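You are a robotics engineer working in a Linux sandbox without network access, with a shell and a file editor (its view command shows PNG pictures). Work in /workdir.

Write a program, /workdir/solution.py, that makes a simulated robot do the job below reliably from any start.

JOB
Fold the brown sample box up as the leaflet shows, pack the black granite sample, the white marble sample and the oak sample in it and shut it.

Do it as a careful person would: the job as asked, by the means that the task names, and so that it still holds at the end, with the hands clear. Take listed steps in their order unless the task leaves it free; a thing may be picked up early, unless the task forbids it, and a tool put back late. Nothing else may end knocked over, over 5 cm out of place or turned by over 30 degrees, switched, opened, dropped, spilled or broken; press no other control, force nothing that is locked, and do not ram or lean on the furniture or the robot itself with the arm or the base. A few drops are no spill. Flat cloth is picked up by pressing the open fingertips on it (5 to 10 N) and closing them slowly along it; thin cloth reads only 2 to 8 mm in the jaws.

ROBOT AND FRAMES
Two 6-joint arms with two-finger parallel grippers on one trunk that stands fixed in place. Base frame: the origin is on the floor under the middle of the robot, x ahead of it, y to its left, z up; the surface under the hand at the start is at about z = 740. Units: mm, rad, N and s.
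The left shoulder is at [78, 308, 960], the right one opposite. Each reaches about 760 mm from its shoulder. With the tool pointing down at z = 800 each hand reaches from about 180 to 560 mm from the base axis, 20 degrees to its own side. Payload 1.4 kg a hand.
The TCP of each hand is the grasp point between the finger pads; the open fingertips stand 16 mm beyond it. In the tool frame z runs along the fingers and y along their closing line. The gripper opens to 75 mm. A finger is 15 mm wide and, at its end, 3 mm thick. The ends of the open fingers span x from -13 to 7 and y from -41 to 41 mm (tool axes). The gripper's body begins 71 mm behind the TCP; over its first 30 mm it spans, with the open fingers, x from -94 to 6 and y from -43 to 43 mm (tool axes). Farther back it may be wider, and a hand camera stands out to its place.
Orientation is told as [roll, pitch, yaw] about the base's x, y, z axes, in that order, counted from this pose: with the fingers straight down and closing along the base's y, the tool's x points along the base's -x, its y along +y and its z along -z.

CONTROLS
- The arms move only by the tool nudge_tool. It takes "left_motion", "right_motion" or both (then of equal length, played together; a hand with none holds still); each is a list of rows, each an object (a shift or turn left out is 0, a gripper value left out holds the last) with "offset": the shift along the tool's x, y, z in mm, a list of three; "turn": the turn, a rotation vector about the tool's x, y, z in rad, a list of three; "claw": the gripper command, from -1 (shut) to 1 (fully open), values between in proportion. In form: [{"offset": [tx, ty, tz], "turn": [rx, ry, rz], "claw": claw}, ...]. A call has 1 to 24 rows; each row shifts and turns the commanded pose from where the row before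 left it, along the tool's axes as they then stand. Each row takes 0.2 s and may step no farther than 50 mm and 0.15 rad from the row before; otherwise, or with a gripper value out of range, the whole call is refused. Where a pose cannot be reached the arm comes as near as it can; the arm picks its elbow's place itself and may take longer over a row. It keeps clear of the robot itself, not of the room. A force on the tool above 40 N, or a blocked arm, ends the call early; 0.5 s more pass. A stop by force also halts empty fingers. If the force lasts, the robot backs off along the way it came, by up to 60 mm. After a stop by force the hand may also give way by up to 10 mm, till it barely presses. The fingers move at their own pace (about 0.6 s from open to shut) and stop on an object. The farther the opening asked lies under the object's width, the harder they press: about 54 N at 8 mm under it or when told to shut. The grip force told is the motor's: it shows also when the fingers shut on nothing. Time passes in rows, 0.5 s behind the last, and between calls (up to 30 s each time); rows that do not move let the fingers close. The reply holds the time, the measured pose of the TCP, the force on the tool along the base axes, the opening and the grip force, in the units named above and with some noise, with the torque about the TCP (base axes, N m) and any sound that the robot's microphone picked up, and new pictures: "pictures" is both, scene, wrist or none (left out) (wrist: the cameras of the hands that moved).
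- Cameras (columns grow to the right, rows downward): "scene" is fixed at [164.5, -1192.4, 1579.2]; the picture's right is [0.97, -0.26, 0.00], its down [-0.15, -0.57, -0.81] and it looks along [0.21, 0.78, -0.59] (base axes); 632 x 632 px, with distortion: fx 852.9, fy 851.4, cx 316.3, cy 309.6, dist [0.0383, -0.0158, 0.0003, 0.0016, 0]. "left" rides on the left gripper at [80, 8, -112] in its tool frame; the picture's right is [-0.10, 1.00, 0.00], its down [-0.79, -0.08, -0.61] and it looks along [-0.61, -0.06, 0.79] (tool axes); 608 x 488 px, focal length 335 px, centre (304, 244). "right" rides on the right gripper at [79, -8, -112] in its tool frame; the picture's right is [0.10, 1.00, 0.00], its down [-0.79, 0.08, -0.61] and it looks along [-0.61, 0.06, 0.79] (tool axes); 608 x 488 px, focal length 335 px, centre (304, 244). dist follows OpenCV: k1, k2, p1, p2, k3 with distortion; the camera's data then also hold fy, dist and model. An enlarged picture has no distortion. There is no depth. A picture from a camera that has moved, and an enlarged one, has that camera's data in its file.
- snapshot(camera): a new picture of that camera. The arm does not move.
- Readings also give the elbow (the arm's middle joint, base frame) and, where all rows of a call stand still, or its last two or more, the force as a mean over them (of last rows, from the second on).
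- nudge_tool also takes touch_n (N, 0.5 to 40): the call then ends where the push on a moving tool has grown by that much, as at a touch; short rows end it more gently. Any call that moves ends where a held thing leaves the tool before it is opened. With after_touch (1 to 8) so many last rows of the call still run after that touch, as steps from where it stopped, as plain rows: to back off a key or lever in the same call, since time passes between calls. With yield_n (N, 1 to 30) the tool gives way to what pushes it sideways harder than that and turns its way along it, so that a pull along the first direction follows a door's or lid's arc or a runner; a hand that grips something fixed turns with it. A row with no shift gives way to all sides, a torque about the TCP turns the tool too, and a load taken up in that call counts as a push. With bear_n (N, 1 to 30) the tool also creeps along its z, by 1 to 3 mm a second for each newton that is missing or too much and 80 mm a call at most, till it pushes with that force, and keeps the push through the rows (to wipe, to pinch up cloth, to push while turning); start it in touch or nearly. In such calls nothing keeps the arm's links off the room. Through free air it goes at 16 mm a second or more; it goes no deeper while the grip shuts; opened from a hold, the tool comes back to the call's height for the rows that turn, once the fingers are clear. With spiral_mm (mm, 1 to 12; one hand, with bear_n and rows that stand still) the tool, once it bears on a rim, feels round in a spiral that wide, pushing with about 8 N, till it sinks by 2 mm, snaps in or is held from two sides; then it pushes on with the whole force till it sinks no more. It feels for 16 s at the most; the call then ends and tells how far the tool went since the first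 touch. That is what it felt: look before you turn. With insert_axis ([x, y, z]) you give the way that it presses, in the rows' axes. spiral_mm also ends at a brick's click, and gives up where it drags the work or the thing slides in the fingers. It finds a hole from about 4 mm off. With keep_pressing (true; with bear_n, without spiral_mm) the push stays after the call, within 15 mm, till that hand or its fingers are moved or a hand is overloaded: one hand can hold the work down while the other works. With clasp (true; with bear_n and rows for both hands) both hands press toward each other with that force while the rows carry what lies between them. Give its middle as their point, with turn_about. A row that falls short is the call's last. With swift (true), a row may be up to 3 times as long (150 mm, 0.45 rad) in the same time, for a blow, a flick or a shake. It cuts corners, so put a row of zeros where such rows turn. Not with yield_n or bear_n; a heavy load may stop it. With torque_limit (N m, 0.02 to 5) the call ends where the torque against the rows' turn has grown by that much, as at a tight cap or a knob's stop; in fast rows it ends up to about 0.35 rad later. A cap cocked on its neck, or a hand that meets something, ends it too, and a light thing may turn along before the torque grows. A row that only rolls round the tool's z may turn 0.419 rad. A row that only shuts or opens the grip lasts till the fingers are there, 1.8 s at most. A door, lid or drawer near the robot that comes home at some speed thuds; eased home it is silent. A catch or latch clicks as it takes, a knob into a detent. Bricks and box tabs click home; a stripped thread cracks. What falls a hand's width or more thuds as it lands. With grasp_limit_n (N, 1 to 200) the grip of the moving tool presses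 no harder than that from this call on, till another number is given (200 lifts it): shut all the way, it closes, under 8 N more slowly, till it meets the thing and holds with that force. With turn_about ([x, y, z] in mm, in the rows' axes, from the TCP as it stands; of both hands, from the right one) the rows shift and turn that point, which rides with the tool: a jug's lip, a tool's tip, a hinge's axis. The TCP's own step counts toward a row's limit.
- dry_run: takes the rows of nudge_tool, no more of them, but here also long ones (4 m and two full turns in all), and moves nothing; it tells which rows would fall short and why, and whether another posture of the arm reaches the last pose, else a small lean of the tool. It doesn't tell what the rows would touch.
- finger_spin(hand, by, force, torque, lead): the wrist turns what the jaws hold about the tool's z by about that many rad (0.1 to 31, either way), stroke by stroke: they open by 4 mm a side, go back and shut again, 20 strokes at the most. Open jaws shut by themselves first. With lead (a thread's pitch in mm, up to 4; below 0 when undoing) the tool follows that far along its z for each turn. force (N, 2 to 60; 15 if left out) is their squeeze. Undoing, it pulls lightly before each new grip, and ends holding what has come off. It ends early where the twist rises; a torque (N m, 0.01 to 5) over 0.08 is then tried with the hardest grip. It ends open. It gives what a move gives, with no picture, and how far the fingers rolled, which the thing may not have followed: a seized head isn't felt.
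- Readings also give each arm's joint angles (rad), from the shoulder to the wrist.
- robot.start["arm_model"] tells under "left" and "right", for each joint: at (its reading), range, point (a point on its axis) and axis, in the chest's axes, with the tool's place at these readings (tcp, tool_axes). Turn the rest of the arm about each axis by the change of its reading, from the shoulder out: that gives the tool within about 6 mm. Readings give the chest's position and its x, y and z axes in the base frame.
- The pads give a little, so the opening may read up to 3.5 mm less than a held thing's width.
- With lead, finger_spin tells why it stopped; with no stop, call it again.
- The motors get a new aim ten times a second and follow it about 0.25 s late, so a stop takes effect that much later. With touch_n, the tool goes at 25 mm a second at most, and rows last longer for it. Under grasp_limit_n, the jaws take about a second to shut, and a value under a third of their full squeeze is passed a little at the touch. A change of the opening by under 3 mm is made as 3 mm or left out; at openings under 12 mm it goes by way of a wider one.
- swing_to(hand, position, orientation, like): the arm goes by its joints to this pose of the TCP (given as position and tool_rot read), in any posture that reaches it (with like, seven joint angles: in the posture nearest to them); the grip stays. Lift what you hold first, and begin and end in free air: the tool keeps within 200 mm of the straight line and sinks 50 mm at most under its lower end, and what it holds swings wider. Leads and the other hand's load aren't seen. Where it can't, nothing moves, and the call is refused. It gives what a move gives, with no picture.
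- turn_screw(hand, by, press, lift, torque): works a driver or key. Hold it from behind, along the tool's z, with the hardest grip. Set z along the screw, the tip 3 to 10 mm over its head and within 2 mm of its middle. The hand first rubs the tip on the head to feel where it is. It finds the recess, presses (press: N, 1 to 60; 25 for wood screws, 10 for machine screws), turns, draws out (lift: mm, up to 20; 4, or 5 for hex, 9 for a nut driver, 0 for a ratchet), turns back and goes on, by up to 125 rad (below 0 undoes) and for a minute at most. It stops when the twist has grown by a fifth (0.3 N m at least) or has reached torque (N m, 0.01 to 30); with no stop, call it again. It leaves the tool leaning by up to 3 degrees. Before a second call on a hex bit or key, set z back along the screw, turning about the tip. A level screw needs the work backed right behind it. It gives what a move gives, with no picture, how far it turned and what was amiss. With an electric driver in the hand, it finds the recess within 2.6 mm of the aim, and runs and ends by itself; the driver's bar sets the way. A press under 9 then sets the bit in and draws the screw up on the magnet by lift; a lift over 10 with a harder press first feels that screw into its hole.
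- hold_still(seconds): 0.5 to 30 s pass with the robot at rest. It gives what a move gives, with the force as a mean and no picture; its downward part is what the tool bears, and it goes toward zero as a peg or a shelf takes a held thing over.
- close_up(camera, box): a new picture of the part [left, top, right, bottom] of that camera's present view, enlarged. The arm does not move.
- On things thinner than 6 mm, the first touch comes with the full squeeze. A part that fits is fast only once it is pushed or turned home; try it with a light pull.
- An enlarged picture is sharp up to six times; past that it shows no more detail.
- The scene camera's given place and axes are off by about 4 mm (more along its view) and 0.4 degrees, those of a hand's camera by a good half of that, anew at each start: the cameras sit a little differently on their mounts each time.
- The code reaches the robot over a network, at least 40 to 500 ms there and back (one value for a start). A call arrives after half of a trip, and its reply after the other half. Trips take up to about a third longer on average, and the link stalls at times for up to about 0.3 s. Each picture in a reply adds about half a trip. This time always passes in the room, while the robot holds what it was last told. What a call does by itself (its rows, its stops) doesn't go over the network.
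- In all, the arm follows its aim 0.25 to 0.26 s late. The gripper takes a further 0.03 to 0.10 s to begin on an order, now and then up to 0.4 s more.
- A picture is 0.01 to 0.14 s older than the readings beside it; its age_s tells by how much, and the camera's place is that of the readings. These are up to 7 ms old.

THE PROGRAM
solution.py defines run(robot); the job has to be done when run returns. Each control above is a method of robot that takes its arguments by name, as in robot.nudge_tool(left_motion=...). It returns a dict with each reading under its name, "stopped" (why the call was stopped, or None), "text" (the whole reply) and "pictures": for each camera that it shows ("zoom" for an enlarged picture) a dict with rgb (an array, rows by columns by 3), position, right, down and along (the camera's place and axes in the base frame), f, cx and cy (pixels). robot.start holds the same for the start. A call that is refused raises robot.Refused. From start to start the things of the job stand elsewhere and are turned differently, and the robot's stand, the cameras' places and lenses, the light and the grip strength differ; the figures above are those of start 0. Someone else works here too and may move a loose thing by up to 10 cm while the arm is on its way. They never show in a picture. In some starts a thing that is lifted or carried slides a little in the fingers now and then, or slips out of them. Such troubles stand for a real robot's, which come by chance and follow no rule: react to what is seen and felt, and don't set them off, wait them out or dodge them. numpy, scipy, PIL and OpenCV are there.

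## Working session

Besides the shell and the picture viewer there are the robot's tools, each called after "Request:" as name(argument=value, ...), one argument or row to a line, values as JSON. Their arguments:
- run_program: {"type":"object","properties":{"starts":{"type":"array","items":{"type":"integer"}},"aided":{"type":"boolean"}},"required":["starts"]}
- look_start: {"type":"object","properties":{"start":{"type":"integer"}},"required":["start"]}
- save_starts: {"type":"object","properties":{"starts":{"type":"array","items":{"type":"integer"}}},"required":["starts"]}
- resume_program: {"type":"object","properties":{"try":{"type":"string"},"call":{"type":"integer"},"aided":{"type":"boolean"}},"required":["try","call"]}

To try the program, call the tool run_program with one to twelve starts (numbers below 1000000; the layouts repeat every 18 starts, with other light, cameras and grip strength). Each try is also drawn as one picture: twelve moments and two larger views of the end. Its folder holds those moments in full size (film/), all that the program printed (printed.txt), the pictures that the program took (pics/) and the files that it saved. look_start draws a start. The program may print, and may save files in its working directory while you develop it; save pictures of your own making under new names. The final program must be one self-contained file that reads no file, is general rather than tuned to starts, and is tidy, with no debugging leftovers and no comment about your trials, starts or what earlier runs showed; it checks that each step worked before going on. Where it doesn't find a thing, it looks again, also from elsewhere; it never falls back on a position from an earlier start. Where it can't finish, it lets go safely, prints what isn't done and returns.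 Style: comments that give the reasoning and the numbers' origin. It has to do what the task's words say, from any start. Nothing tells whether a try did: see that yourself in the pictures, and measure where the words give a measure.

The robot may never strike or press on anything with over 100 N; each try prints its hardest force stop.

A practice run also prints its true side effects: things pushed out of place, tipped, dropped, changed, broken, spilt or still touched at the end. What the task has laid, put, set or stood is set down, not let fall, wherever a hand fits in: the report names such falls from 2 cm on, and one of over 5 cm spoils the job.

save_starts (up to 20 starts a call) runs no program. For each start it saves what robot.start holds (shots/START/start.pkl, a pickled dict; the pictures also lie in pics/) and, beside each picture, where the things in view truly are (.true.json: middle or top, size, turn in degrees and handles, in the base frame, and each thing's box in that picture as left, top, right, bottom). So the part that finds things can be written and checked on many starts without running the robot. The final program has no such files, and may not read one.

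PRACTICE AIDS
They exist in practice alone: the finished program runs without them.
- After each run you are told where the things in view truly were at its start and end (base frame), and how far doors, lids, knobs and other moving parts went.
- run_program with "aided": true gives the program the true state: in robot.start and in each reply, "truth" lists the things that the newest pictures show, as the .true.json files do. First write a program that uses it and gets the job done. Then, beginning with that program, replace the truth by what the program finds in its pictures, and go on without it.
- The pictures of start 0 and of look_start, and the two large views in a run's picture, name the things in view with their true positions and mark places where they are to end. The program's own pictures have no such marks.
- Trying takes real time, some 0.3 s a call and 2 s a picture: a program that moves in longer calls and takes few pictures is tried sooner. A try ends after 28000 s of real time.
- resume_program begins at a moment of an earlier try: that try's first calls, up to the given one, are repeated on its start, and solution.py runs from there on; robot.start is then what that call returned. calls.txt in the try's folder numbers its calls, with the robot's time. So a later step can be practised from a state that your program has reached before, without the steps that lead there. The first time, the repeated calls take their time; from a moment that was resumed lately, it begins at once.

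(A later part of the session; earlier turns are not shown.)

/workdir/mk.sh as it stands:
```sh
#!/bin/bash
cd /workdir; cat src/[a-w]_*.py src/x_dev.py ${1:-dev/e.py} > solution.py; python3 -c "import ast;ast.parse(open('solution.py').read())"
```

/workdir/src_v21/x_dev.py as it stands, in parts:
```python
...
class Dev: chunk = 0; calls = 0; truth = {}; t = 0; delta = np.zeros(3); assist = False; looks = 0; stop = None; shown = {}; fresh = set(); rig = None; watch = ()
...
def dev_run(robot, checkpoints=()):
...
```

View /workdir/dev/a.png

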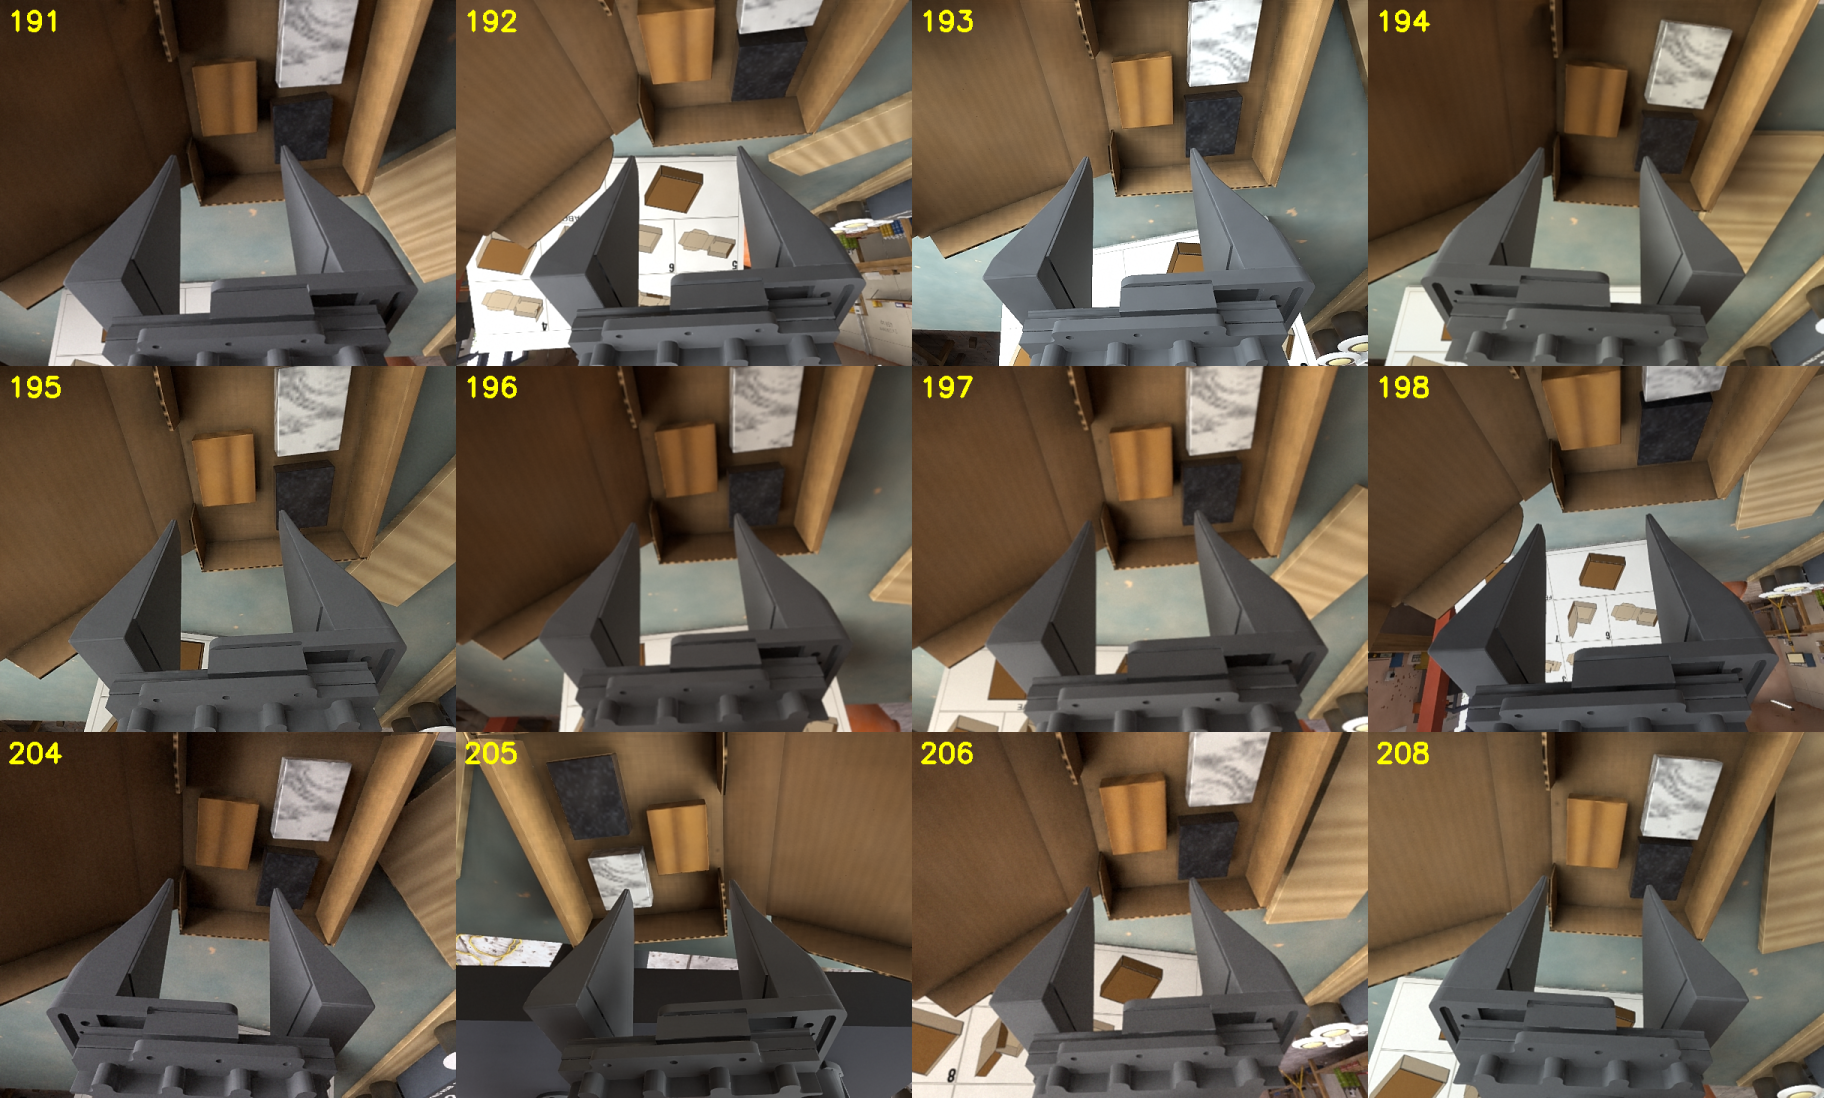

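View /workdir/dev/b.png

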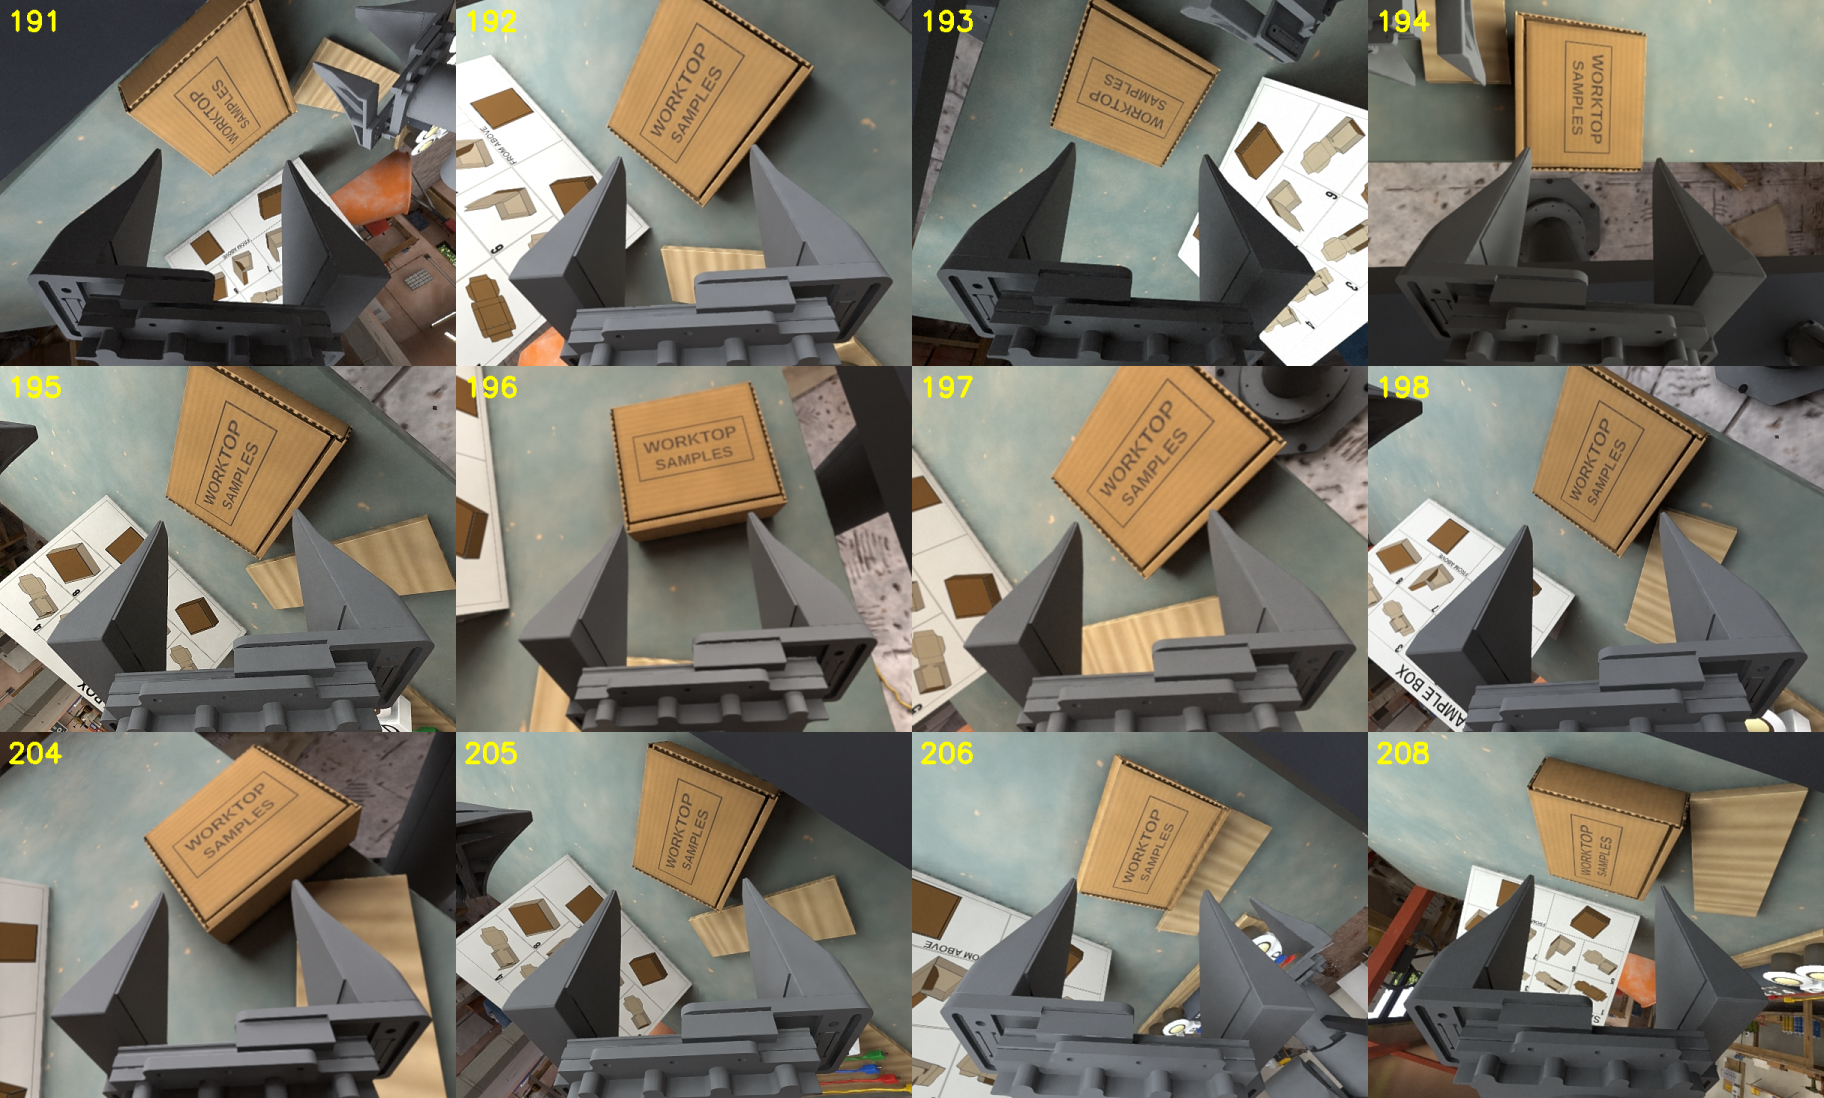

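```bash
cd /workdir && cat dev/e.py src/x_dev.py | head -220; cat src/b_arm.py
```

```text
def run(robot):
    Dev.stop = lambda what: Dev.t > 2600
    dev_run(robot)


# ---------------------------------------------------------------- dev helpers
import pickle, time, traceback, glob, os
np.set_printoptions(precision=1, suppress=True, linewidth=200)
TRUE_NAME = {n: n.replace("far", "left").replace("near", "right") for n in PANELS}
TRUE_NAME.update({"front": "front wall", "top": "wall top", "inner": "inner wall", "back": "back wall", "flap": "lid flap", "far wing": "left lid wing", "near wing": "right lid wing"})
ABBR = {n: "".join(w[0] for w in n.split()) if " " in n else n for n in PANELS}
class Dev: chunk = 0; calls = 0; truth = {}; t = 0; delta = np.zeros(3); assist = False; looks = 0; stop = None; shown = {}; fresh = set(); rig = None; watch = ()
def log(*a):
    with open("log.txt", "a") as f: print(*a, file=f)
def true_pose():
    b = Dev.truth.get("brown sample box")
    return None if b is None else A([*b["centre"][:2], b["yaw"] % 360 - 180])
def true_angles(fresh=True): return {n: Dev.truth[t]["now"] for n, t in TRUE_NAME.items() if t in (Dev.fresh if fresh else Dev.truth)}
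def brief(d, lim=1.5): return " ".join("%s%.0f" % (ABBR[k], v) for k, v in d.items() if abs(v) > lim)
def take_truth(r):
    if r.get("truth"):
        T = {t["name"].replace("brown sample box ", ""): t for t in r["truth"]}
        Dev.truth.update(T); Dev.fresh = set(T)
_call = Rig.call
def call(self, name, **kw):
    n = len(kw.get("left_motion") or kw.get("right_motion") or ())
    if name == "nudge_tool" and Dev.chunk and n > Dev.chunk:
        for i in range(0, n, Dev.chunk):
            r = call(self, name, **{k: v[i:i + Dev.chunk] if "motion" in k else v for k, v in kw.items()})
            if r["stopped"]: break
        return r
    Dev.calls += 1
    r = _call(self, name, **kw)
    take_truth(r); Dev.t = r.get("t", Dev.t)
    if name == "dry_run":
        if "short" in r["text"]: log("   ! dry", r["text"][:150])
    elif name not in ("snapshot", "close_up"):
        s = "     %d t%.0f %s" % (Dev.calls, Dev.t, "" if name == "nudge_tool" else name[:5])
        for h, arm in self.arms.items():
            if self.box is not None and (h + "_motion" in kw or name == "hold_still" and arm.push is not None):
                p, R = arm.true(); b = self.box
                s += " %s(%.0f,%.0f,%.1f) e(%.0f,%.0f,%.0f) w%.1f g%.0f F%.0f" % (h[0], *(p - b.o) @ b.R, *self.error(h) @ b.R, arm.width, arm.grip, arm.force[2])
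        now = true_angles()
        s += " " + brief({k: v for k, v in now.items() if abs(v - Dev.shown.get(k, 0)) > 1}, -1)
        Dev.shown.update({k: v for k, v in now.items() if abs(v - Dev.shown.get(k, 0)) > 1})
        if self.box is not None and "brown sample box" in Dev.fresh:
            d = true_pose() + Dev.delta - self.box.pose
            if np.abs(d).max() > 3 or Dev.truth["brown sample box"]["tilt"]: s += " box(%.0f,%.0f,%.0f)^%d" % (*(d @ self.box.R)[:2], d[2], Dev.truth["brown sample box"]["tilt"])
        extra = [l[:110] for l in r["text"].split("\n") if not l.startswith(("t:", "left_", "right_", "chest", "left joints", "right joints", "stops so far"))]
        log(s, *["SLIP" if "left the tool" in l else "! " + l for l in extra])
    return r
Rig.call = call
def dump(views):
    return [dict(h=v.arm.name, png=cv2.imencode('.png', v.rgb)[1], f=v.f, centre=v.centre, q=v.q, width=v.width, mate_q=v.mate_q, mate_width=v.mate_width) for v in views]
VIEWS = []
_vinit = View.__init__
def vinit(self, rig, h): _vinit(self, rig, h); VIEWS.append(self); self.truth = true_angles(), true_pose() if "brown sample box" in Dev.fresh else None
View.__init__ = vinit
def keep(kind, rig, views, **kw):
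    Dev.looks += 1
    ang = {k: v for view in views for k, v in view.truth[0].items()}
    pose = ([v.truth[1] + Dev.delta for v in views if v.truth[1] is not None] or [None])[-1]
    pickle.dump(dict(kind=kind, views=dump(views), cal={h: (a.cal, a.cast) for h, a in rig.arms.items()}, angles=ang, pose=pose, things=Dev.truth, **kw), open("v%04d_%s.pkl" % (Dev.calls, kind), "wb"))
    return ang, pose
def wrap(name):
    def deco(f):
        old = globals()[name]
        globals()[name] = lambda *a, **k: f(old, *a, **k)
    return deco
@wrap("look")
def _(old, rig, expected, loose, hands=(), *a, **k):
    n, t = len(VIEWS), time.process_time()
    box = old(rig, expected, loose, hands, *a, **k)
    views = VIEWS[n:]; del VIEWS[n:]
    ang, pose = keep("look", rig, views, expected=(expected.pose, expected.angles), loose=loose, got=(box.pose, box.angles))
    err = {k: box.angles[k] - v for k, v in ang.items()}
    log("  look", Dev.calls, "".join(v.arm.name[0] for v in views), [round(outline_share(v, box), 2).item() for v in views], box.pose, brief({k: box.angles[k] for k in loose}, -1),
        "| err", None if pose is None else box.pose - pose, brief(err, 2.5), "cpu%.1f" % (time.process_time() - t))
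    if Dev.assist:
        bad = pose is not None and np.abs((box.pose - pose) * [1, 1, 3]).max() > 8
        rig.box = Box(pose if bad else box.pose, box.angles | {k: v for k, v in ang.items() if abs(err[k]) > 3})
    return rig.box
@wrap("glance")
def _(old, rig, h, *a):
    n, before = len(VIEWS), rig.box
    try: return old(rig, h, *a)
    finally:
        view = VIEWS[n]; del VIEWS[n:]
        keep("glance", rig, [view], expected=(before.pose, before.angles))
        log("    glance", h[0], rig.box.pose - before.pose, round(outline_share(view, rig.box), 2))
@wrap("find_sample")
def _(old, views, kind, *a, **k):
    pose = old(views, kind, *a, **k)
    t = [t for n, t in Dev.truth.items() if n.startswith(kind)]
    if len(views) < 4: keep("sample", Dev.rig, views, sample=kind, args=a, kw=k)
    log("  sample", kind, pose, t and (t[0]["centre"], t[0]["yaw"] % 180))
    return pose
@wrap("find_fallen")
def _(old, rig, views, kind, near):
    t0 = time.process_time(); r = old(rig, views, kind, near)
    t = [t for n, t in Dev.truth.items() if n.startswith(kind)]
    keep("fallen", rig, views, sample=kind, near=near)
    log("  fallen", kind, r and ((r[0] - rig.box.o) @ rig.box.R, r[0] - [*Dev.delta[:2], 0], np.degrees(np.arcsin(np.abs(r[1][2, :2])))), t and (t[0]["centre"], t[0].get("tilt")), "cpu%.1f" % (time.process_time() - t0))
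    return r
Dev.drop = None
@wrap("set_down")
def _(old, rig, h, over, put, blocks):
    if Dev.drop and sum(" sample" in d for d in rig.done) == Dev.drop[0]:
        arm, y = rig.arms[h], Dev.drop[1]; Dev.drop = None
        withdraw(rig, h, 85)
        q = np.linspace(arm.aim, arm.ik(*above(arm, *over, 0))[0], 100)
        rig.travel(h, q[np.argmin(np.abs((arm.true(q)[0] - rig.box.o) @ rig.box.R[:, 1] - y))], blocks=blocks)
        log("  FAKE DROP", y)
        rig.play({h: [(arm.aim, claw_of(arm.width + 9), None)]}); rig.play({h: [(arm.aim, -1, None)]}, rest=3)
    return old(rig, h, over, put, blocks)
@wrap("calibrate")
def _(old, rig, views, box, rough):
    box, fitting = old(rig, views, box, rough)
    if true_pose() is not None: Dev.delta = box.pose - true_pose()
    log("  cal", len(views), "".join(v.arm.name[0] for v in fitting), box.pose, Dev.delta)
    return box, fitting
@wrap("stance")
def _(old, *a, **k):
    r = old(*a, **k); log("    stance", r[1], round(r[0])); return r
@wrap("choose")
def _(old, *a, **k):
    r = old(*a, **k); log("    choose", r[1], round(r[0]), r[2]); return r
@wrap("site")
def _(old, rig, box, job, effort, later, *a):
    r = old(rig, box, job, effort, later, *a); log("  site", box.pose, r, [round(j(rig, p[None])[0]) for p in (box.pose, r) for j in [job]], [round(j(rig, r[None])[0]) for j in later]); return r
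class Stop(BaseException): pass
@wrap("do_step")
def _(old, rig, steps, *a):
    VIEWS.clear()
    d = {k: v for k, v in rig.__dict__.items() if k not in ("robot", "arms", "box")}
    pickle.dump((d, (rig.box.pose, rig.box.angles), {h: a.__dict__ for h, a in rig.arms.items()}, (Dev.calls, Dev.delta, Dev.truth)), open("c%04d.pkl" % Dev.calls, "wb"))
    log("STEP", steps[0][0], "call", Dev.calls, "t%.0f" % Dev.t, "setbacks %d" % rig.setbacks * bool(rig.setbacks))
    if Dev.stop and Dev.stop(steps[0][0]): raise Stop
    try: return old(rig, steps, *a)
    except (Failed, Moved, ValueError) as e: log("  FAILED", repr(e), [f.name for f in traceback.extract_tb(e.__traceback__) if f.name[0] not in "_<"]); raise
def load(robot, path):
    d, box, arms, (Dev.calls, Dev.delta, Dev.truth) = pickle.load(open(path, "rb"))
    rig = Rig.__new__(Rig); rig.__dict__.update(d); rig.arms = {}
    for h, a in arms.items():
        rig.arms[h] = Arm.__new__(Arm); rig.arms[h].__dict__.update(a)
    rig.robot, rig.box, rig.loose = robot, Box(*box), {}
    rig.__dict__.setdefault("leaflet", d.get("blocks")); rig.__dict__.setdefault("shy", 0)
    if not hasattr(rig, "done"):
        a = rig.box.angles
        rig.done = {n for n in (*SIDES, *EARS, *WINGS) if a[n] > 60} | {n for n in ("top", "flap") if a[n] > 9} | {k + " sample" for k in rig.packed}
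        rig.done |= {"upright " + n for n in SIDES if a[n] > 79}
        rig.done |= {"back wall"} if a["back"] > 20 else set()
    return rig
def dev_run(robot, checkpoints=()):
    t = time.time(); take_truth(robot.start)
    try:
        if robot.start.get("t", 1) > 0:
            path = min(("/workdir/runs/%s/c%04d.pkl" % c for c in checkpoints), key=lambda p: mismatch(robot, p))
            Dev.rig = rig = load(robot, path)
        else:
            Dev.rig = rig = Rig(robot)
            try: survey(rig)
            finally: keep("survey", rig, VIEWS)
        work(rig)
        finish(rig)
        log("DONE"); print("DONE")
    except Stop: print("stopped")
    except Exception as e:
        log(traceback.format_exc()); print("ERROR", repr(e))
    log("END real %.0f sim %.0f cpu %.0f" % (time.time() - t, Dev.t, time.process_time()))
def mismatch(robot, path):
    arms = pickle.load(open(path, "rb"))[2]
    for h, pic in robot.start.get("pictures", {}).items():
        if h in arms:
            a = Arm.__new__(Arm); a.__dict__.update(arms[h]); p, R = a.fk(a.q)
            return np.linalg.norm(p + R @ a.cam_p - pic["position"])
    return sum(np.abs(A(robot.start[h + "_joint angles"])[JOINTS] - arms[h]["q"]).sum() for h in HANDS)


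# ---------------------------------------------------------------- one arm
JOINTS = [0, 1, 3, 4, 5, 6]  # the third reading is a dummy
# Link lengths, from robot.start["arm_model"] turned to all-zero readings.
SHOULDER_OUT, SHOULDER_Z, UPPER, FORE, FORE_BEND, WRIST = 20.0, 960.0, 264.0, 252.24, 0.2402, 74.0
ROLL_OFFSET, HAND = 44.0, 182.3
TIP = 16.0  # the fingertips beyond the TCP
# This arm's joints act as springs (N m a rad) with dry friction, which grows with the torque that they bear. Friction
# and droop are given as the angle by which a joint at rest trails its command.
KP = A([80, 80, 80, 10, 10, 10.0])
STICK = np.radians([0.35, 0.5, 0.45, 0.8, 0.8, 0.75])
STICK_PER_NM = np.radians([0, 0.09, 0.09, 0.38, 0.2, 0])
DROOP = np.radians([0, -0.1, 0, 0, 0, 0])
# What the motors' readings don't show but the hand cameras do: play in the gears, and sag for each N m.
BACKLASH = np.radians([0.14, 0.05, 0.04, 0.06, 0.10, 0.09])
SAG = np.radians([0, 0.08, 0.1, 0.25, 0.3, 0.1])
MASS = A([1.5, 1.0, 0.45, 0.4, 0.8])  # kg, estimated from the links' size; calibrate() scales the sag that they give
# The arm as spheres (x, y, z from the fingertips in the tool's axes, radius), sized from pictures of it.
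LINK_RADII = A([36.0] * 5 + [46] + [40] + [35] * 5 + [45] + [38, 36, 36])
HAND_BALLS = A([[-44, 0, -181, 34], [-44, 0, -151, 30], [-44, 0, -121, 30]]
               + [[x, y, -94, 13] for x in (-84, -45, -4) for y in (-31, 0, 31)]
               + [[5, 3, -133, 10], [30, 5, -132, 8], [55, 7, -131, 8], [84, 8, -133, 18]], float)
FINGER_BALLS = A([[0, 1, -4, 4], [-4, 2, -16, 8], [-12, 3, -36, 13], [-6, 8, -64, 13], [-36, 8, -60, 14], [-62, 9, -73, 11],
                  [-84, 9, -76, 10]], float)


class Arm:
    """Kinematics; poses are those of the point midway between the fingertips. All of it takes stacks of poses."""

    def __init__(self, name, start):
        self.name, self.side = name, 1 if name == "left" else -1
        self.base = A([60.0, 300.0 * self.side, SHOULDER_Z])
        self.lim = A(start["arm_model"][name]["range"])[JOINTS]
        self.lim[2, 0] = 0.45  # the elbow is straight at FORE_BEND and could flip there
        cam = start["pictures"][name]
        R = from_rpy(start[name + "_tool_rot"])
        self.cam_p = R.T @ (cam["position"] - A(start[name + "_position"])) - TIP * EZ
        U, _, V = np.linalg.svd(R.T @ np.c_[cam["right"], cam["down"], cam["along"]])
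        self.cam_R, self.f, self.centre = U @ V, cam["f"], A([cam["cx"], cam["cy"]])
        self.shape = cam["rgb"].shape[:2]
        # cal: 6 joint offsets, the camera's shift and turn, 3 factors of sag, the stand's shift and turn. cast: see
        # colour_cast().
        self.cal, self.cast = np.zeros(21), np.zeros(2)
        self.lag = np.zeros(6)  # where each joint stands within its play
        self.q = A(start["arm_model"][name]["at"])[JOINTS]
        self.claw = 1.0
        self.read(start)
        self.resync()

    def resync(self):
        """Start afresh from the readings, as the robot does after a stop. aim is where the joints are wanted, cmd what they are
        told.
        """
        self.cmd, self.aim, self.way, self.flex = self.q.copy(), self.q.copy(), np.zeros(6), np.zeros(6)
        self.trim = np.zeros((2, 6))
        self.synced, self.push = False, None

    def chain(self, q):
        """Tip, tool axes, and each joint's point and axis."""
        s = -self.side
        q = [q[..., i, None] for i in range(6)]
        out = np.cos(s * q[0]) * EX + np.sin(s * q[0]) * EY
        ey = np.cos(s * q[0]) * EY - np.sin(s * q[0]) * EX

        def way(a):
            return out * np.sin(a) + EZ * np.cos(a)
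        pitch = q[1] + q[2] + q[3]
        P1 = self.base + SHOULDER_OUT * out
        P2 = P1 + UPPER * way(q[1])
        P3 = P2 + FORE * way(q[1] + q[2] - FORE_BEND)
        P4 = P3 + WRIST * way(pitch)
        ex = way(pitch + math.pi / 2)
        z = s * np.cos(q[4]) * ey + np.sin(q[4]) * way(pitch)
        x = ex * np.cos(q[5]) + s * cross(z, ex) * np.sin(q[5])
        return (P4 + ROLL_OFFSET * x + HAND * z, np.stack([x, cross(z, x), z], -1),
                np.stack([self.base + 0 * out, P1, P2, P3, P4, P4], -2), np.stack([s * EZ + 0 * out, ey, ey, ey, s * ex, s * z], -2))

    def fk(self, q):
        return self.chain(q)[:2]

    def jac(self, q):
        p, R, P, W = self.chain(q)
        return np.vstack([cross(W, p - P).T, W.T])

    def weight(self, q):
        """The torques (N m) of the links' weight."""
        p, R, P, W = self.chain(q)
        com = np.concatenate([(P[..., 1:5, :] + P[..., 2:6, :]) / 2, (p + R @ [-44, 0, -116])[..., None, :]], -2)
        above = np.triu(np.ones((6, 6)))[:, 1:] * MASS * 9.81e-3
        d = above @ com - above.sum(1)[:, None] * P
        return W[..., 1] * d[..., 0] - W[..., 0] * d[..., 1]

    def bend(self, q, cal=None):
        """What the true joint angles have over the read ones: offsets, and sag under the links' weight."""
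        cal = self.cal if cal is None else cal
        return cal[:6] + SAG * self.weight(q) * (1 + cal[[12, 12, 13, 14, 14, 14]])

    def true(self, q=None, cal=None):
        """The pose that the fingertips truly have at these readings, or now."""
        q = self.q + self.lag - self.flex if q is None else q
        cal = self.cal if cal is None else cal
        p, R = self.fk(q + self.bend(q, cal))
        stand = rv(cal[18:])
        return self.base + cal[15:18] + (p - self.base) @ stand.T, stand @ R

    def camera(self, p, R, cal=None):
        cal = self.cal if cal is None else cal
        return p + R @ (self.cam_p + cal[6:9]), R @ rv(cal[9:12]) @ self.cam_R

    def ik(self, p, R):
        """Joint readings that truly give this pose, and how far (rad) they keep from their limits (below 0: out of reach)."""
        s, stand = -self.side, rv(self.cal[18:])
        x, z = R[..., 0] @ stand, R[..., 2] @ stand
        w = (p - self.base - self.cal[15:18]) @ stand - ROLL_OFFSET * x - HAND * z
        az = np.arctan2(w[..., 1], w[..., 0])[..., None]
        out, ey = np.cos(az) * EX + np.sin(az) * EY, np.cos(az) * EY - np.sin(az) * EX
        pitch = np.arctan2(dot(z, out), z[..., 2]) % (2 * math.pi)
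        ex = out * np.cos(pitch)[..., None] - EZ * np.sin(pitch)[..., None]
        r, h = dot(w, out) - SHOULDER_OUT - WRIST * np.sin(pitch), w[..., 2] - WRIST * np.cos(pitch)
        c = (r * r + h * h - UPPER ** 2 - FORE ** 2) / (2 * UPPER * FORE)
        elbow = np.arccos(np.clip(c, -1, 1))
        q1 = np.arctan2(r, h) - np.arctan2(FORE * np.sin(elbow), UPPER + FORE * np.cos(elbow))
        q = np.stack([s * az[..., 0], q1, elbow + FORE_BEND, pitch - q1 - elbow - FORE_BEND,
                      np.arccos(np.clip(s * dot(z, ey), -1, 1)), np.arctan2(s * dot(cross(z, ex), x), dot(ex, x))], -1)
        q = q - self.bend(q - self.cal[:6])
        return q, np.minimum(q - self.lim[:, 0], self.lim[:, 1] - q).min(-1) - np.maximum(c - 1, 0)

    def balls(self, q, width):
        """The arm as spheres (centres, radii): links, wrist motors, gripper, camera, fingers."""
        p, R, P, W = self.chain(q)
        P = [P[..., i, None, :] for i in range(6)]
        fore, t = P[3] - P[2], np.linspace(0, 1, 7)[:, None]
        knee = P[3] - 245 / FORE * (fore * math.cos(FORE_BEND) + cross(W[..., 2, None, :], fore) * math.sin(FORE_BEND))
        motor = W[..., 4, None, :] * self.side
        finger = FINGER_BALLS + [0, width / 2, 0, 0]
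        hand = np.vstack([HAND_BALLS * [1, self.side, 1, 1], finger, finger * [1, -1, 1, 1]])
        C = np.concatenate([P[1] + t[1:] * (P[2] - P[1]), knee + t * (P[3] - knee), (P[3] + P[4]) / 2 + 20 * motor,
                            P[4] + 39 * motor, P[4] + 64 * motor, hand[:, :3] @ np.swapaxes(R, -1, -2) + p[..., None, :]], -2)
        return C, np.r_[LINK_RADII, hand[:, 3]]

    def read(self, reply):
        """Take over the readings of a reply."""
        # The pose is told more finely than the joint angles, so it refines them.
        q = A(reply[self.name + "_joint angles"])[JOINTS]
        p, R = self.fk(q)
        told = from_rpy(reply[self.name + "_tool_rot"])
        w = A([1, 1, 1, 500, 500, 500.0]) / 0.25
        e = np.r_[A(reply[self.name + "_position"]) + TIP * told[:, 2] - p, logr(told @ R.T)] * w
        J = self.jac(q) * w[:, None]
        q = q + np.linalg.solve(J.T @ J + np.eye(6) / 0.001 ** 2, J.T @ e)
        self.lag = np.clip(self.lag - (q - self.q), -BACKLASH, BACKLASH)
        self.q = q
        self.width = reply[self.name + "_grip_width"]
        self.grip = reply[self.name + "_finger_force"]
        self.force = A(reply[self.name + "_wrist_force"])

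    def tip(self):
        return self.true()[0]

    def height(self):
        return self.tip()[2] - TABLE

    def load(self, q, push):
        """Joint torques (N m) with which the tip pushes so (N, and N mm)."""
        return np.zeros(6) if push is None else self.jac(q)[:len(push)].T @ push * 1e-3

    def pressing(self, q, force):
        """The joint command with which the tip presses down so hard at q: it is what the robot checks for collisions."""
        p, R, P, W = self.chain(q)
        return q - force * 1e-3 * cross(W, p[..., None, :] - P)[..., 2] / KP

    def command(self, q, push):
        """Joint command that brings the joints to q against their friction while the tip pushes."""
        torque = self.load(q, push)
        flex = 0.4 * SAG * torque  # the links give under a push, though less than under their own weight
        # Friction opposes the way a joint last went; 0.06 degrees the other way count as a reversal.
        self.way = np.clip(self.way + (q + flex - self.aim - self.flex) / np.radians(0.06), -1, 1)
        self.aim, self.flex = q, flex
        stick = STICK + STICK_PER_NM * np.abs(torque - self.weight(q))
        trim = (self.trim[0] * (1 - self.way) + self.trim[1] * (1 + self.way)) / 2
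        cmd = q + flex + self.way * stick + trim + DROOP + torque / KP
        return np.clip(cmd, self.lim[:, 0] - [0, 0, 0.12, 0, 0, 0] + 0.01, self.lim[:, 1] - 0.01)

    def rows(self, q, claw):
        """The rows of nudge_tool that lead from each of these joint commands to the next."""
        p, R = self.fk(q)
        p = p - TIP * R[..., 2]
        return [{"offset": ((p[k + 1] - p[k]) @ R[k]).tolist(), "turn": logr(R[k].T @ R[k + 1]).tolist(), "claw": float(claw)}
                for k in range(len(q) - 1)]

    def learn(self):
        """At rest in free air: what a joint lacks of its aim it will lack again nearby, when it goes the same way."""
        lack = np.clip(self.aim - self.q, -0.015, 0.015)
        self.trim += np.outer([1, 1], lack) * np.where(np.outer([-1, 1], self.way) > -0.5, 1, 0.3)
        self.aim = self.aim - lack
```

```bash
cd /workdir && cat > dev/e_short.py <<'E'


def run(robot):
    Dev.stop = lambda what: "ear" in what or Dev.t > 900
    Dev.stop = lambda what: what.endswith(" ear") or Dev.t > 900
    dev_run(robot)
E
./mk.sh dev/e_short.py
```

```text
(no output)
```

Request:
run_program(
  starts=[194,193],
  aided=true,
)

```text
start 194: the program ran to its end; ended at 498 s after 222 calls; force stops 0; side effects: none; picture: runs/088_start194/film.png
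truly, at the start (base frame, mm): brown sample box middle [505.0, -66.0, 741.0], turned 168.0 degrees; black granite sample middle [432.0, 176.0, 762.0], turned -80.0 degrees; brown sample box inside top [505.0, -68.0, 743.0], turned 168.0 degrees; white marble sample middle [516.0, 187.0, 762.0], turned -87.0 degrees; oak sample middle [601.0, 198.0, 762.0], turned -81.0 degrees; brown sample box right side middle [392.0, -42.0, 741.0], turned to 0.0 degrees (shut 90.0, open 0.0); brown sample box right back ear middle [371.0, -145.0, 741.0], turned to 0.0 degrees (shut 90.0, open 0.0); brown sample box right front ear middle [415.0, 63.0, 741.0], turned to -0.0 degrees (shut 90.0, open 0.0); brown sample box right lid wing middle [359.0, -248.0, 741.0], turned to 0.0 degrees (shut 90.0, open 0.0); brown sample box back wall middle [483.0, -169.0, 741.0], turned to -0.0 degrees (shut 90.0, open 0.0); sample board middle [516.0, 187.0, 746.0], turned -83.0 degrees; brown sample box front wall middle [527.0, 37.0, 741.0], turned to -0.0 degrees (shut 90.0, open 0.0); brown sample box inner wall middle [538.0, 89.0, 741.0], turned to 0.0 degrees (shut 90.0, open 0.0); brown sample box wall top middle [532.0, 63.0, 741.0], turned to -0.0 degrees (shut 90.0, open 0.0); brown sample box lid middle [463.0, -267.0, 741.0], turned to 0.0 degrees (shut 90.0, open 0.0); brown sample box lid flap middle [443.0, -360.0, 741.0], turned to 0.0 degrees (shut 90.0, open 0.0)
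truly, at the end (base frame, mm): brown sample box middle [405.0, -182.0, 742.0], turned 163.0 degrees; black granite sample middle [432.0, 176.0, 762.0], turned -80.0 degrees; brown sample box inside top [405.0, -184.0, 743.0], turned 163.0 degrees; white marble sample middle [516.0, 187.0, 762.0], turned -87.0 degrees; oak sample middle [601.0, 198.0, 762.0], turned -81.0 degrees; brown sample box right side middle [314.0, -154.0, 765.0], turned to 80.2 degrees (shut 90.0, open 0.0); brown sample box right front ear middle [345.0, -51.0, 765.0], turned to -1.3 degrees (shut 90.0, open 0.0); brown sample box right back ear middle [283.0, -254.0, 764.0], turned to -1.4 degrees (shut 90.0, open 0.0); brown sample box front wall middle [436.0, -82.0, 742.0], turned to 0.0 degrees (shut 90.0, open 0.0); brown sample box wall top middle [444.0, -56.0, 742.0], turned to -0.0 degrees (shut 90.0, open 0.0); brown sample box back wall middle [374.0, -283.0, 742.0], turned to 0.0 degrees (shut 90.0, open 0.0); brown sample box inner wall middle [452.0, -31.0, 742.0], turned to -0.0 degrees (shut 90.0, open 0.0); brown sample box left side middle [496.0, -210.0, 765.0], turned to 81.7 degrees (shut 90.0, open 0.0); brown sample box left front ear middle [528.0, -107.0, 765.0], turned to -0.4 degrees (shut 90.0, open 0.0); brown sample box left back ear middle [465.0, -310.0, 765.0], turned to -0.4 degrees (shut 90.0, open 0.0); brown sample box right lid wing middle [244.0, -351.0, 742.0], turned to 0.0 degrees (shut 90.0, open 0.0)
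truly, parts that move: brown sample box right side turns from 90 (shut) to 0 (open) degrees: 0 at the start, 0 to 135.4 on the way, 80.2 at the end; brown sample box right back ear turns from 90 (shut) to 0 (open) degrees: 0 at the start, -1.4 to 0.1 on the way, -1.4 at the end; brown sample box right front ear turns from 90 (shut) to 0 (open) degrees: -0 at the start, -1.3 to -0 on the way, -1.3 at the end; brown sample box right lid wing turns from 90 (shut) to 0 (open) degrees: 0 at the start, 0 to 0 on the way, 0 at the end; brown sample box back wall turns from 90 (shut) to 0 (open) degrees: -0 at the start, -0 to 0.1 on the way, 0 at the end; brown sample box front wall turns from 90 (shut) to 0 (open) degrees: -0 at the start, -0 to 0.2 on the way, 0 at the end; brown sample box inner wall turns from 90 (shut) to 0 (open) degrees: 0 at the start, 0 to 0 on the way, -0 at the end; brown sample box wall top turns from 90 (shut) to 0 (open) degrees: -0 at the start, -0 to -0 on the way, -0 at the end
stopped

start 193: the program ran to its end; ended at 349 s after 178 calls; force stops 0; side effects: none; picture: runs/088_start193/film.png
truly, at the start (base frame, mm): brown sample box middle [374.0, -187.0, 741.0], turned -164.0 degrees; black granite sample middle [281.0, 143.0, 762.0], turned -47.0 degrees; brown sample box inside top [374.0, -188.0, 743.0], turned -164.0 degrees; white marble sample middle [346.0, 197.0, 762.0], turned -54.0 degrees; oak sample middle [411.0, 251.0, 762.0], turned -48.0 degrees; sample board middle [346.0, 197.0, 746.0], turned -50.0 degrees; brown sample box right side middle [263.0, -218.0, 741.0], turned to 0.0 degrees (shut 90.0, open 0.0); brown sample box front wall middle [345.0, -85.0, 741.0], turned to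 -0.0 degrees (shut 90.0, open 0.0); brown sample box back wall middle [402.0, -288.0, 741.0], turned to -0.0 degrees (shut 90.0, open 0.0); brown sample box wall top middle [337.0, -60.0, 741.0], turned to -0.0 degrees (shut 90.0, open 0.0); brown sample box right front ear middle [233.0, -115.0, 741.0], turned to -0.0 degrees (shut 90.0, open 0.0); brown sample box left side middle [484.0, -155.0, 741.0], turned to 0.0 degrees (shut 90.0, open 0.0); brown sample box right back ear middle [292.0, -319.0, 741.0], turned to 0.0 degrees (shut 90.0, open 0.0); brown sample box inner wall middle [330.0, -34.0, 741.0], turned to 0.0 degrees (shut 90.0, open 0.0); brown sample box left front ear middle [455.0, -52.0, 741.0], turned to -0.0 degrees (shut 90.0, open 0.0); brown sample box left back ear middle [513.0, -256.0, 741.0], turned to 0.0 degrees (shut 90.0, open 0.0)
truly, at the end (base frame, mm): brown sample box middle [381.0, -185.0, 742.0], turned -164.0 degrees; black granite sample middle [281.0, 143.0, 762.0], turned -47.0 degrees; brown sample box inside top [382.0, -186.0, 743.0], turned -164.0 degrees; white marble sample middle [346.0, 197.0, 762.0], turned -54.0 degrees; oak sample middle [411.0, 251.0, 762.0], turned -48.0 degrees; brown sample box right side middle [290.0, -211.0, 765.0], turned to 80.9 degrees (shut 90.0, open 0.0); brown sample box right front ear middle [260.0, -108.0, 765.0], turned to -0.8 degrees (shut 90.0, open 0.0); brown sample box right back ear middle [318.0, -312.0, 765.0], turned to -0.8 degrees (shut 90.0, open 0.0); brown sample box front wall middle [352.0, -84.0, 742.0], turned to 0.1 degrees (shut 90.0, open 0.0); brown sample box back wall middle [410.0, -286.0, 742.0], turned to 0.0 degrees (shut 90.0, open 0.0);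 brown sample box wall top middle [345.0, -58.0, 742.0], turned to -0.0 degrees (shut 90.0, open 0.0); brown sample box left side middle [474.0, -158.0, 765.0], turned to 77.2 degrees (shut 90.0, open 0.0); brown sample box inner wall middle [338.0, -32.0, 742.0], turned to -0.0 degrees (shut 90.0, open 0.0); sample board middle [346.0, 197.0, 746.0], turned -50.0 degrees; brown sample box left front ear middle [445.0, -55.0, 764.0], turned to -0.6 degrees (shut 90.0, open 0.0); brown sample box left back ear middle [503.0, -259.0, 764.0], turned to -0.6 degrees (shut 90.0, open 0.0)
truly, parts that move: brown sample box right side turns from 90 (shut) to 0 (open) degrees: 0 at the start, 0 to 136.5 on the way, 80.9 at the end; brown sample box front wall turns from 90 (shut) to 0 (open) degrees: -0 at the start, -0 to 0.3 on the way, 0.1 at the end; brown sample box back wall turns from 90 (shut) to 0 (open) degrees: -0 at the start, -0 to 0.1 on the way, 0 at the end; brown sample box wall top turns from 90 (shut) to 0 (open) degrees: -0 at the start, -0 to -0 on the way, -0 at the end; brown sample box right front ear turns from 90 (shut) to 0 (open) degrees: -0 at the start, -4.3 to -0 on the way, -0.8 at the end; brown sample box left side turns from 90 (shut) to 0 (open) degrees: 0 at the start, 0 to 134.3 on the way, 77.2 at the end; brown sample box right back ear turns from 90 (shut) to 0 (open) degrees: 0 at the start, -4.3 to 0.1 on the way, -0.8 at the end; brown sample box inner wall turns from 90 (shut) to 0 (open) degrees: 0 at the start, 0 to 0 on the way, -0 at the end
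stopped
```

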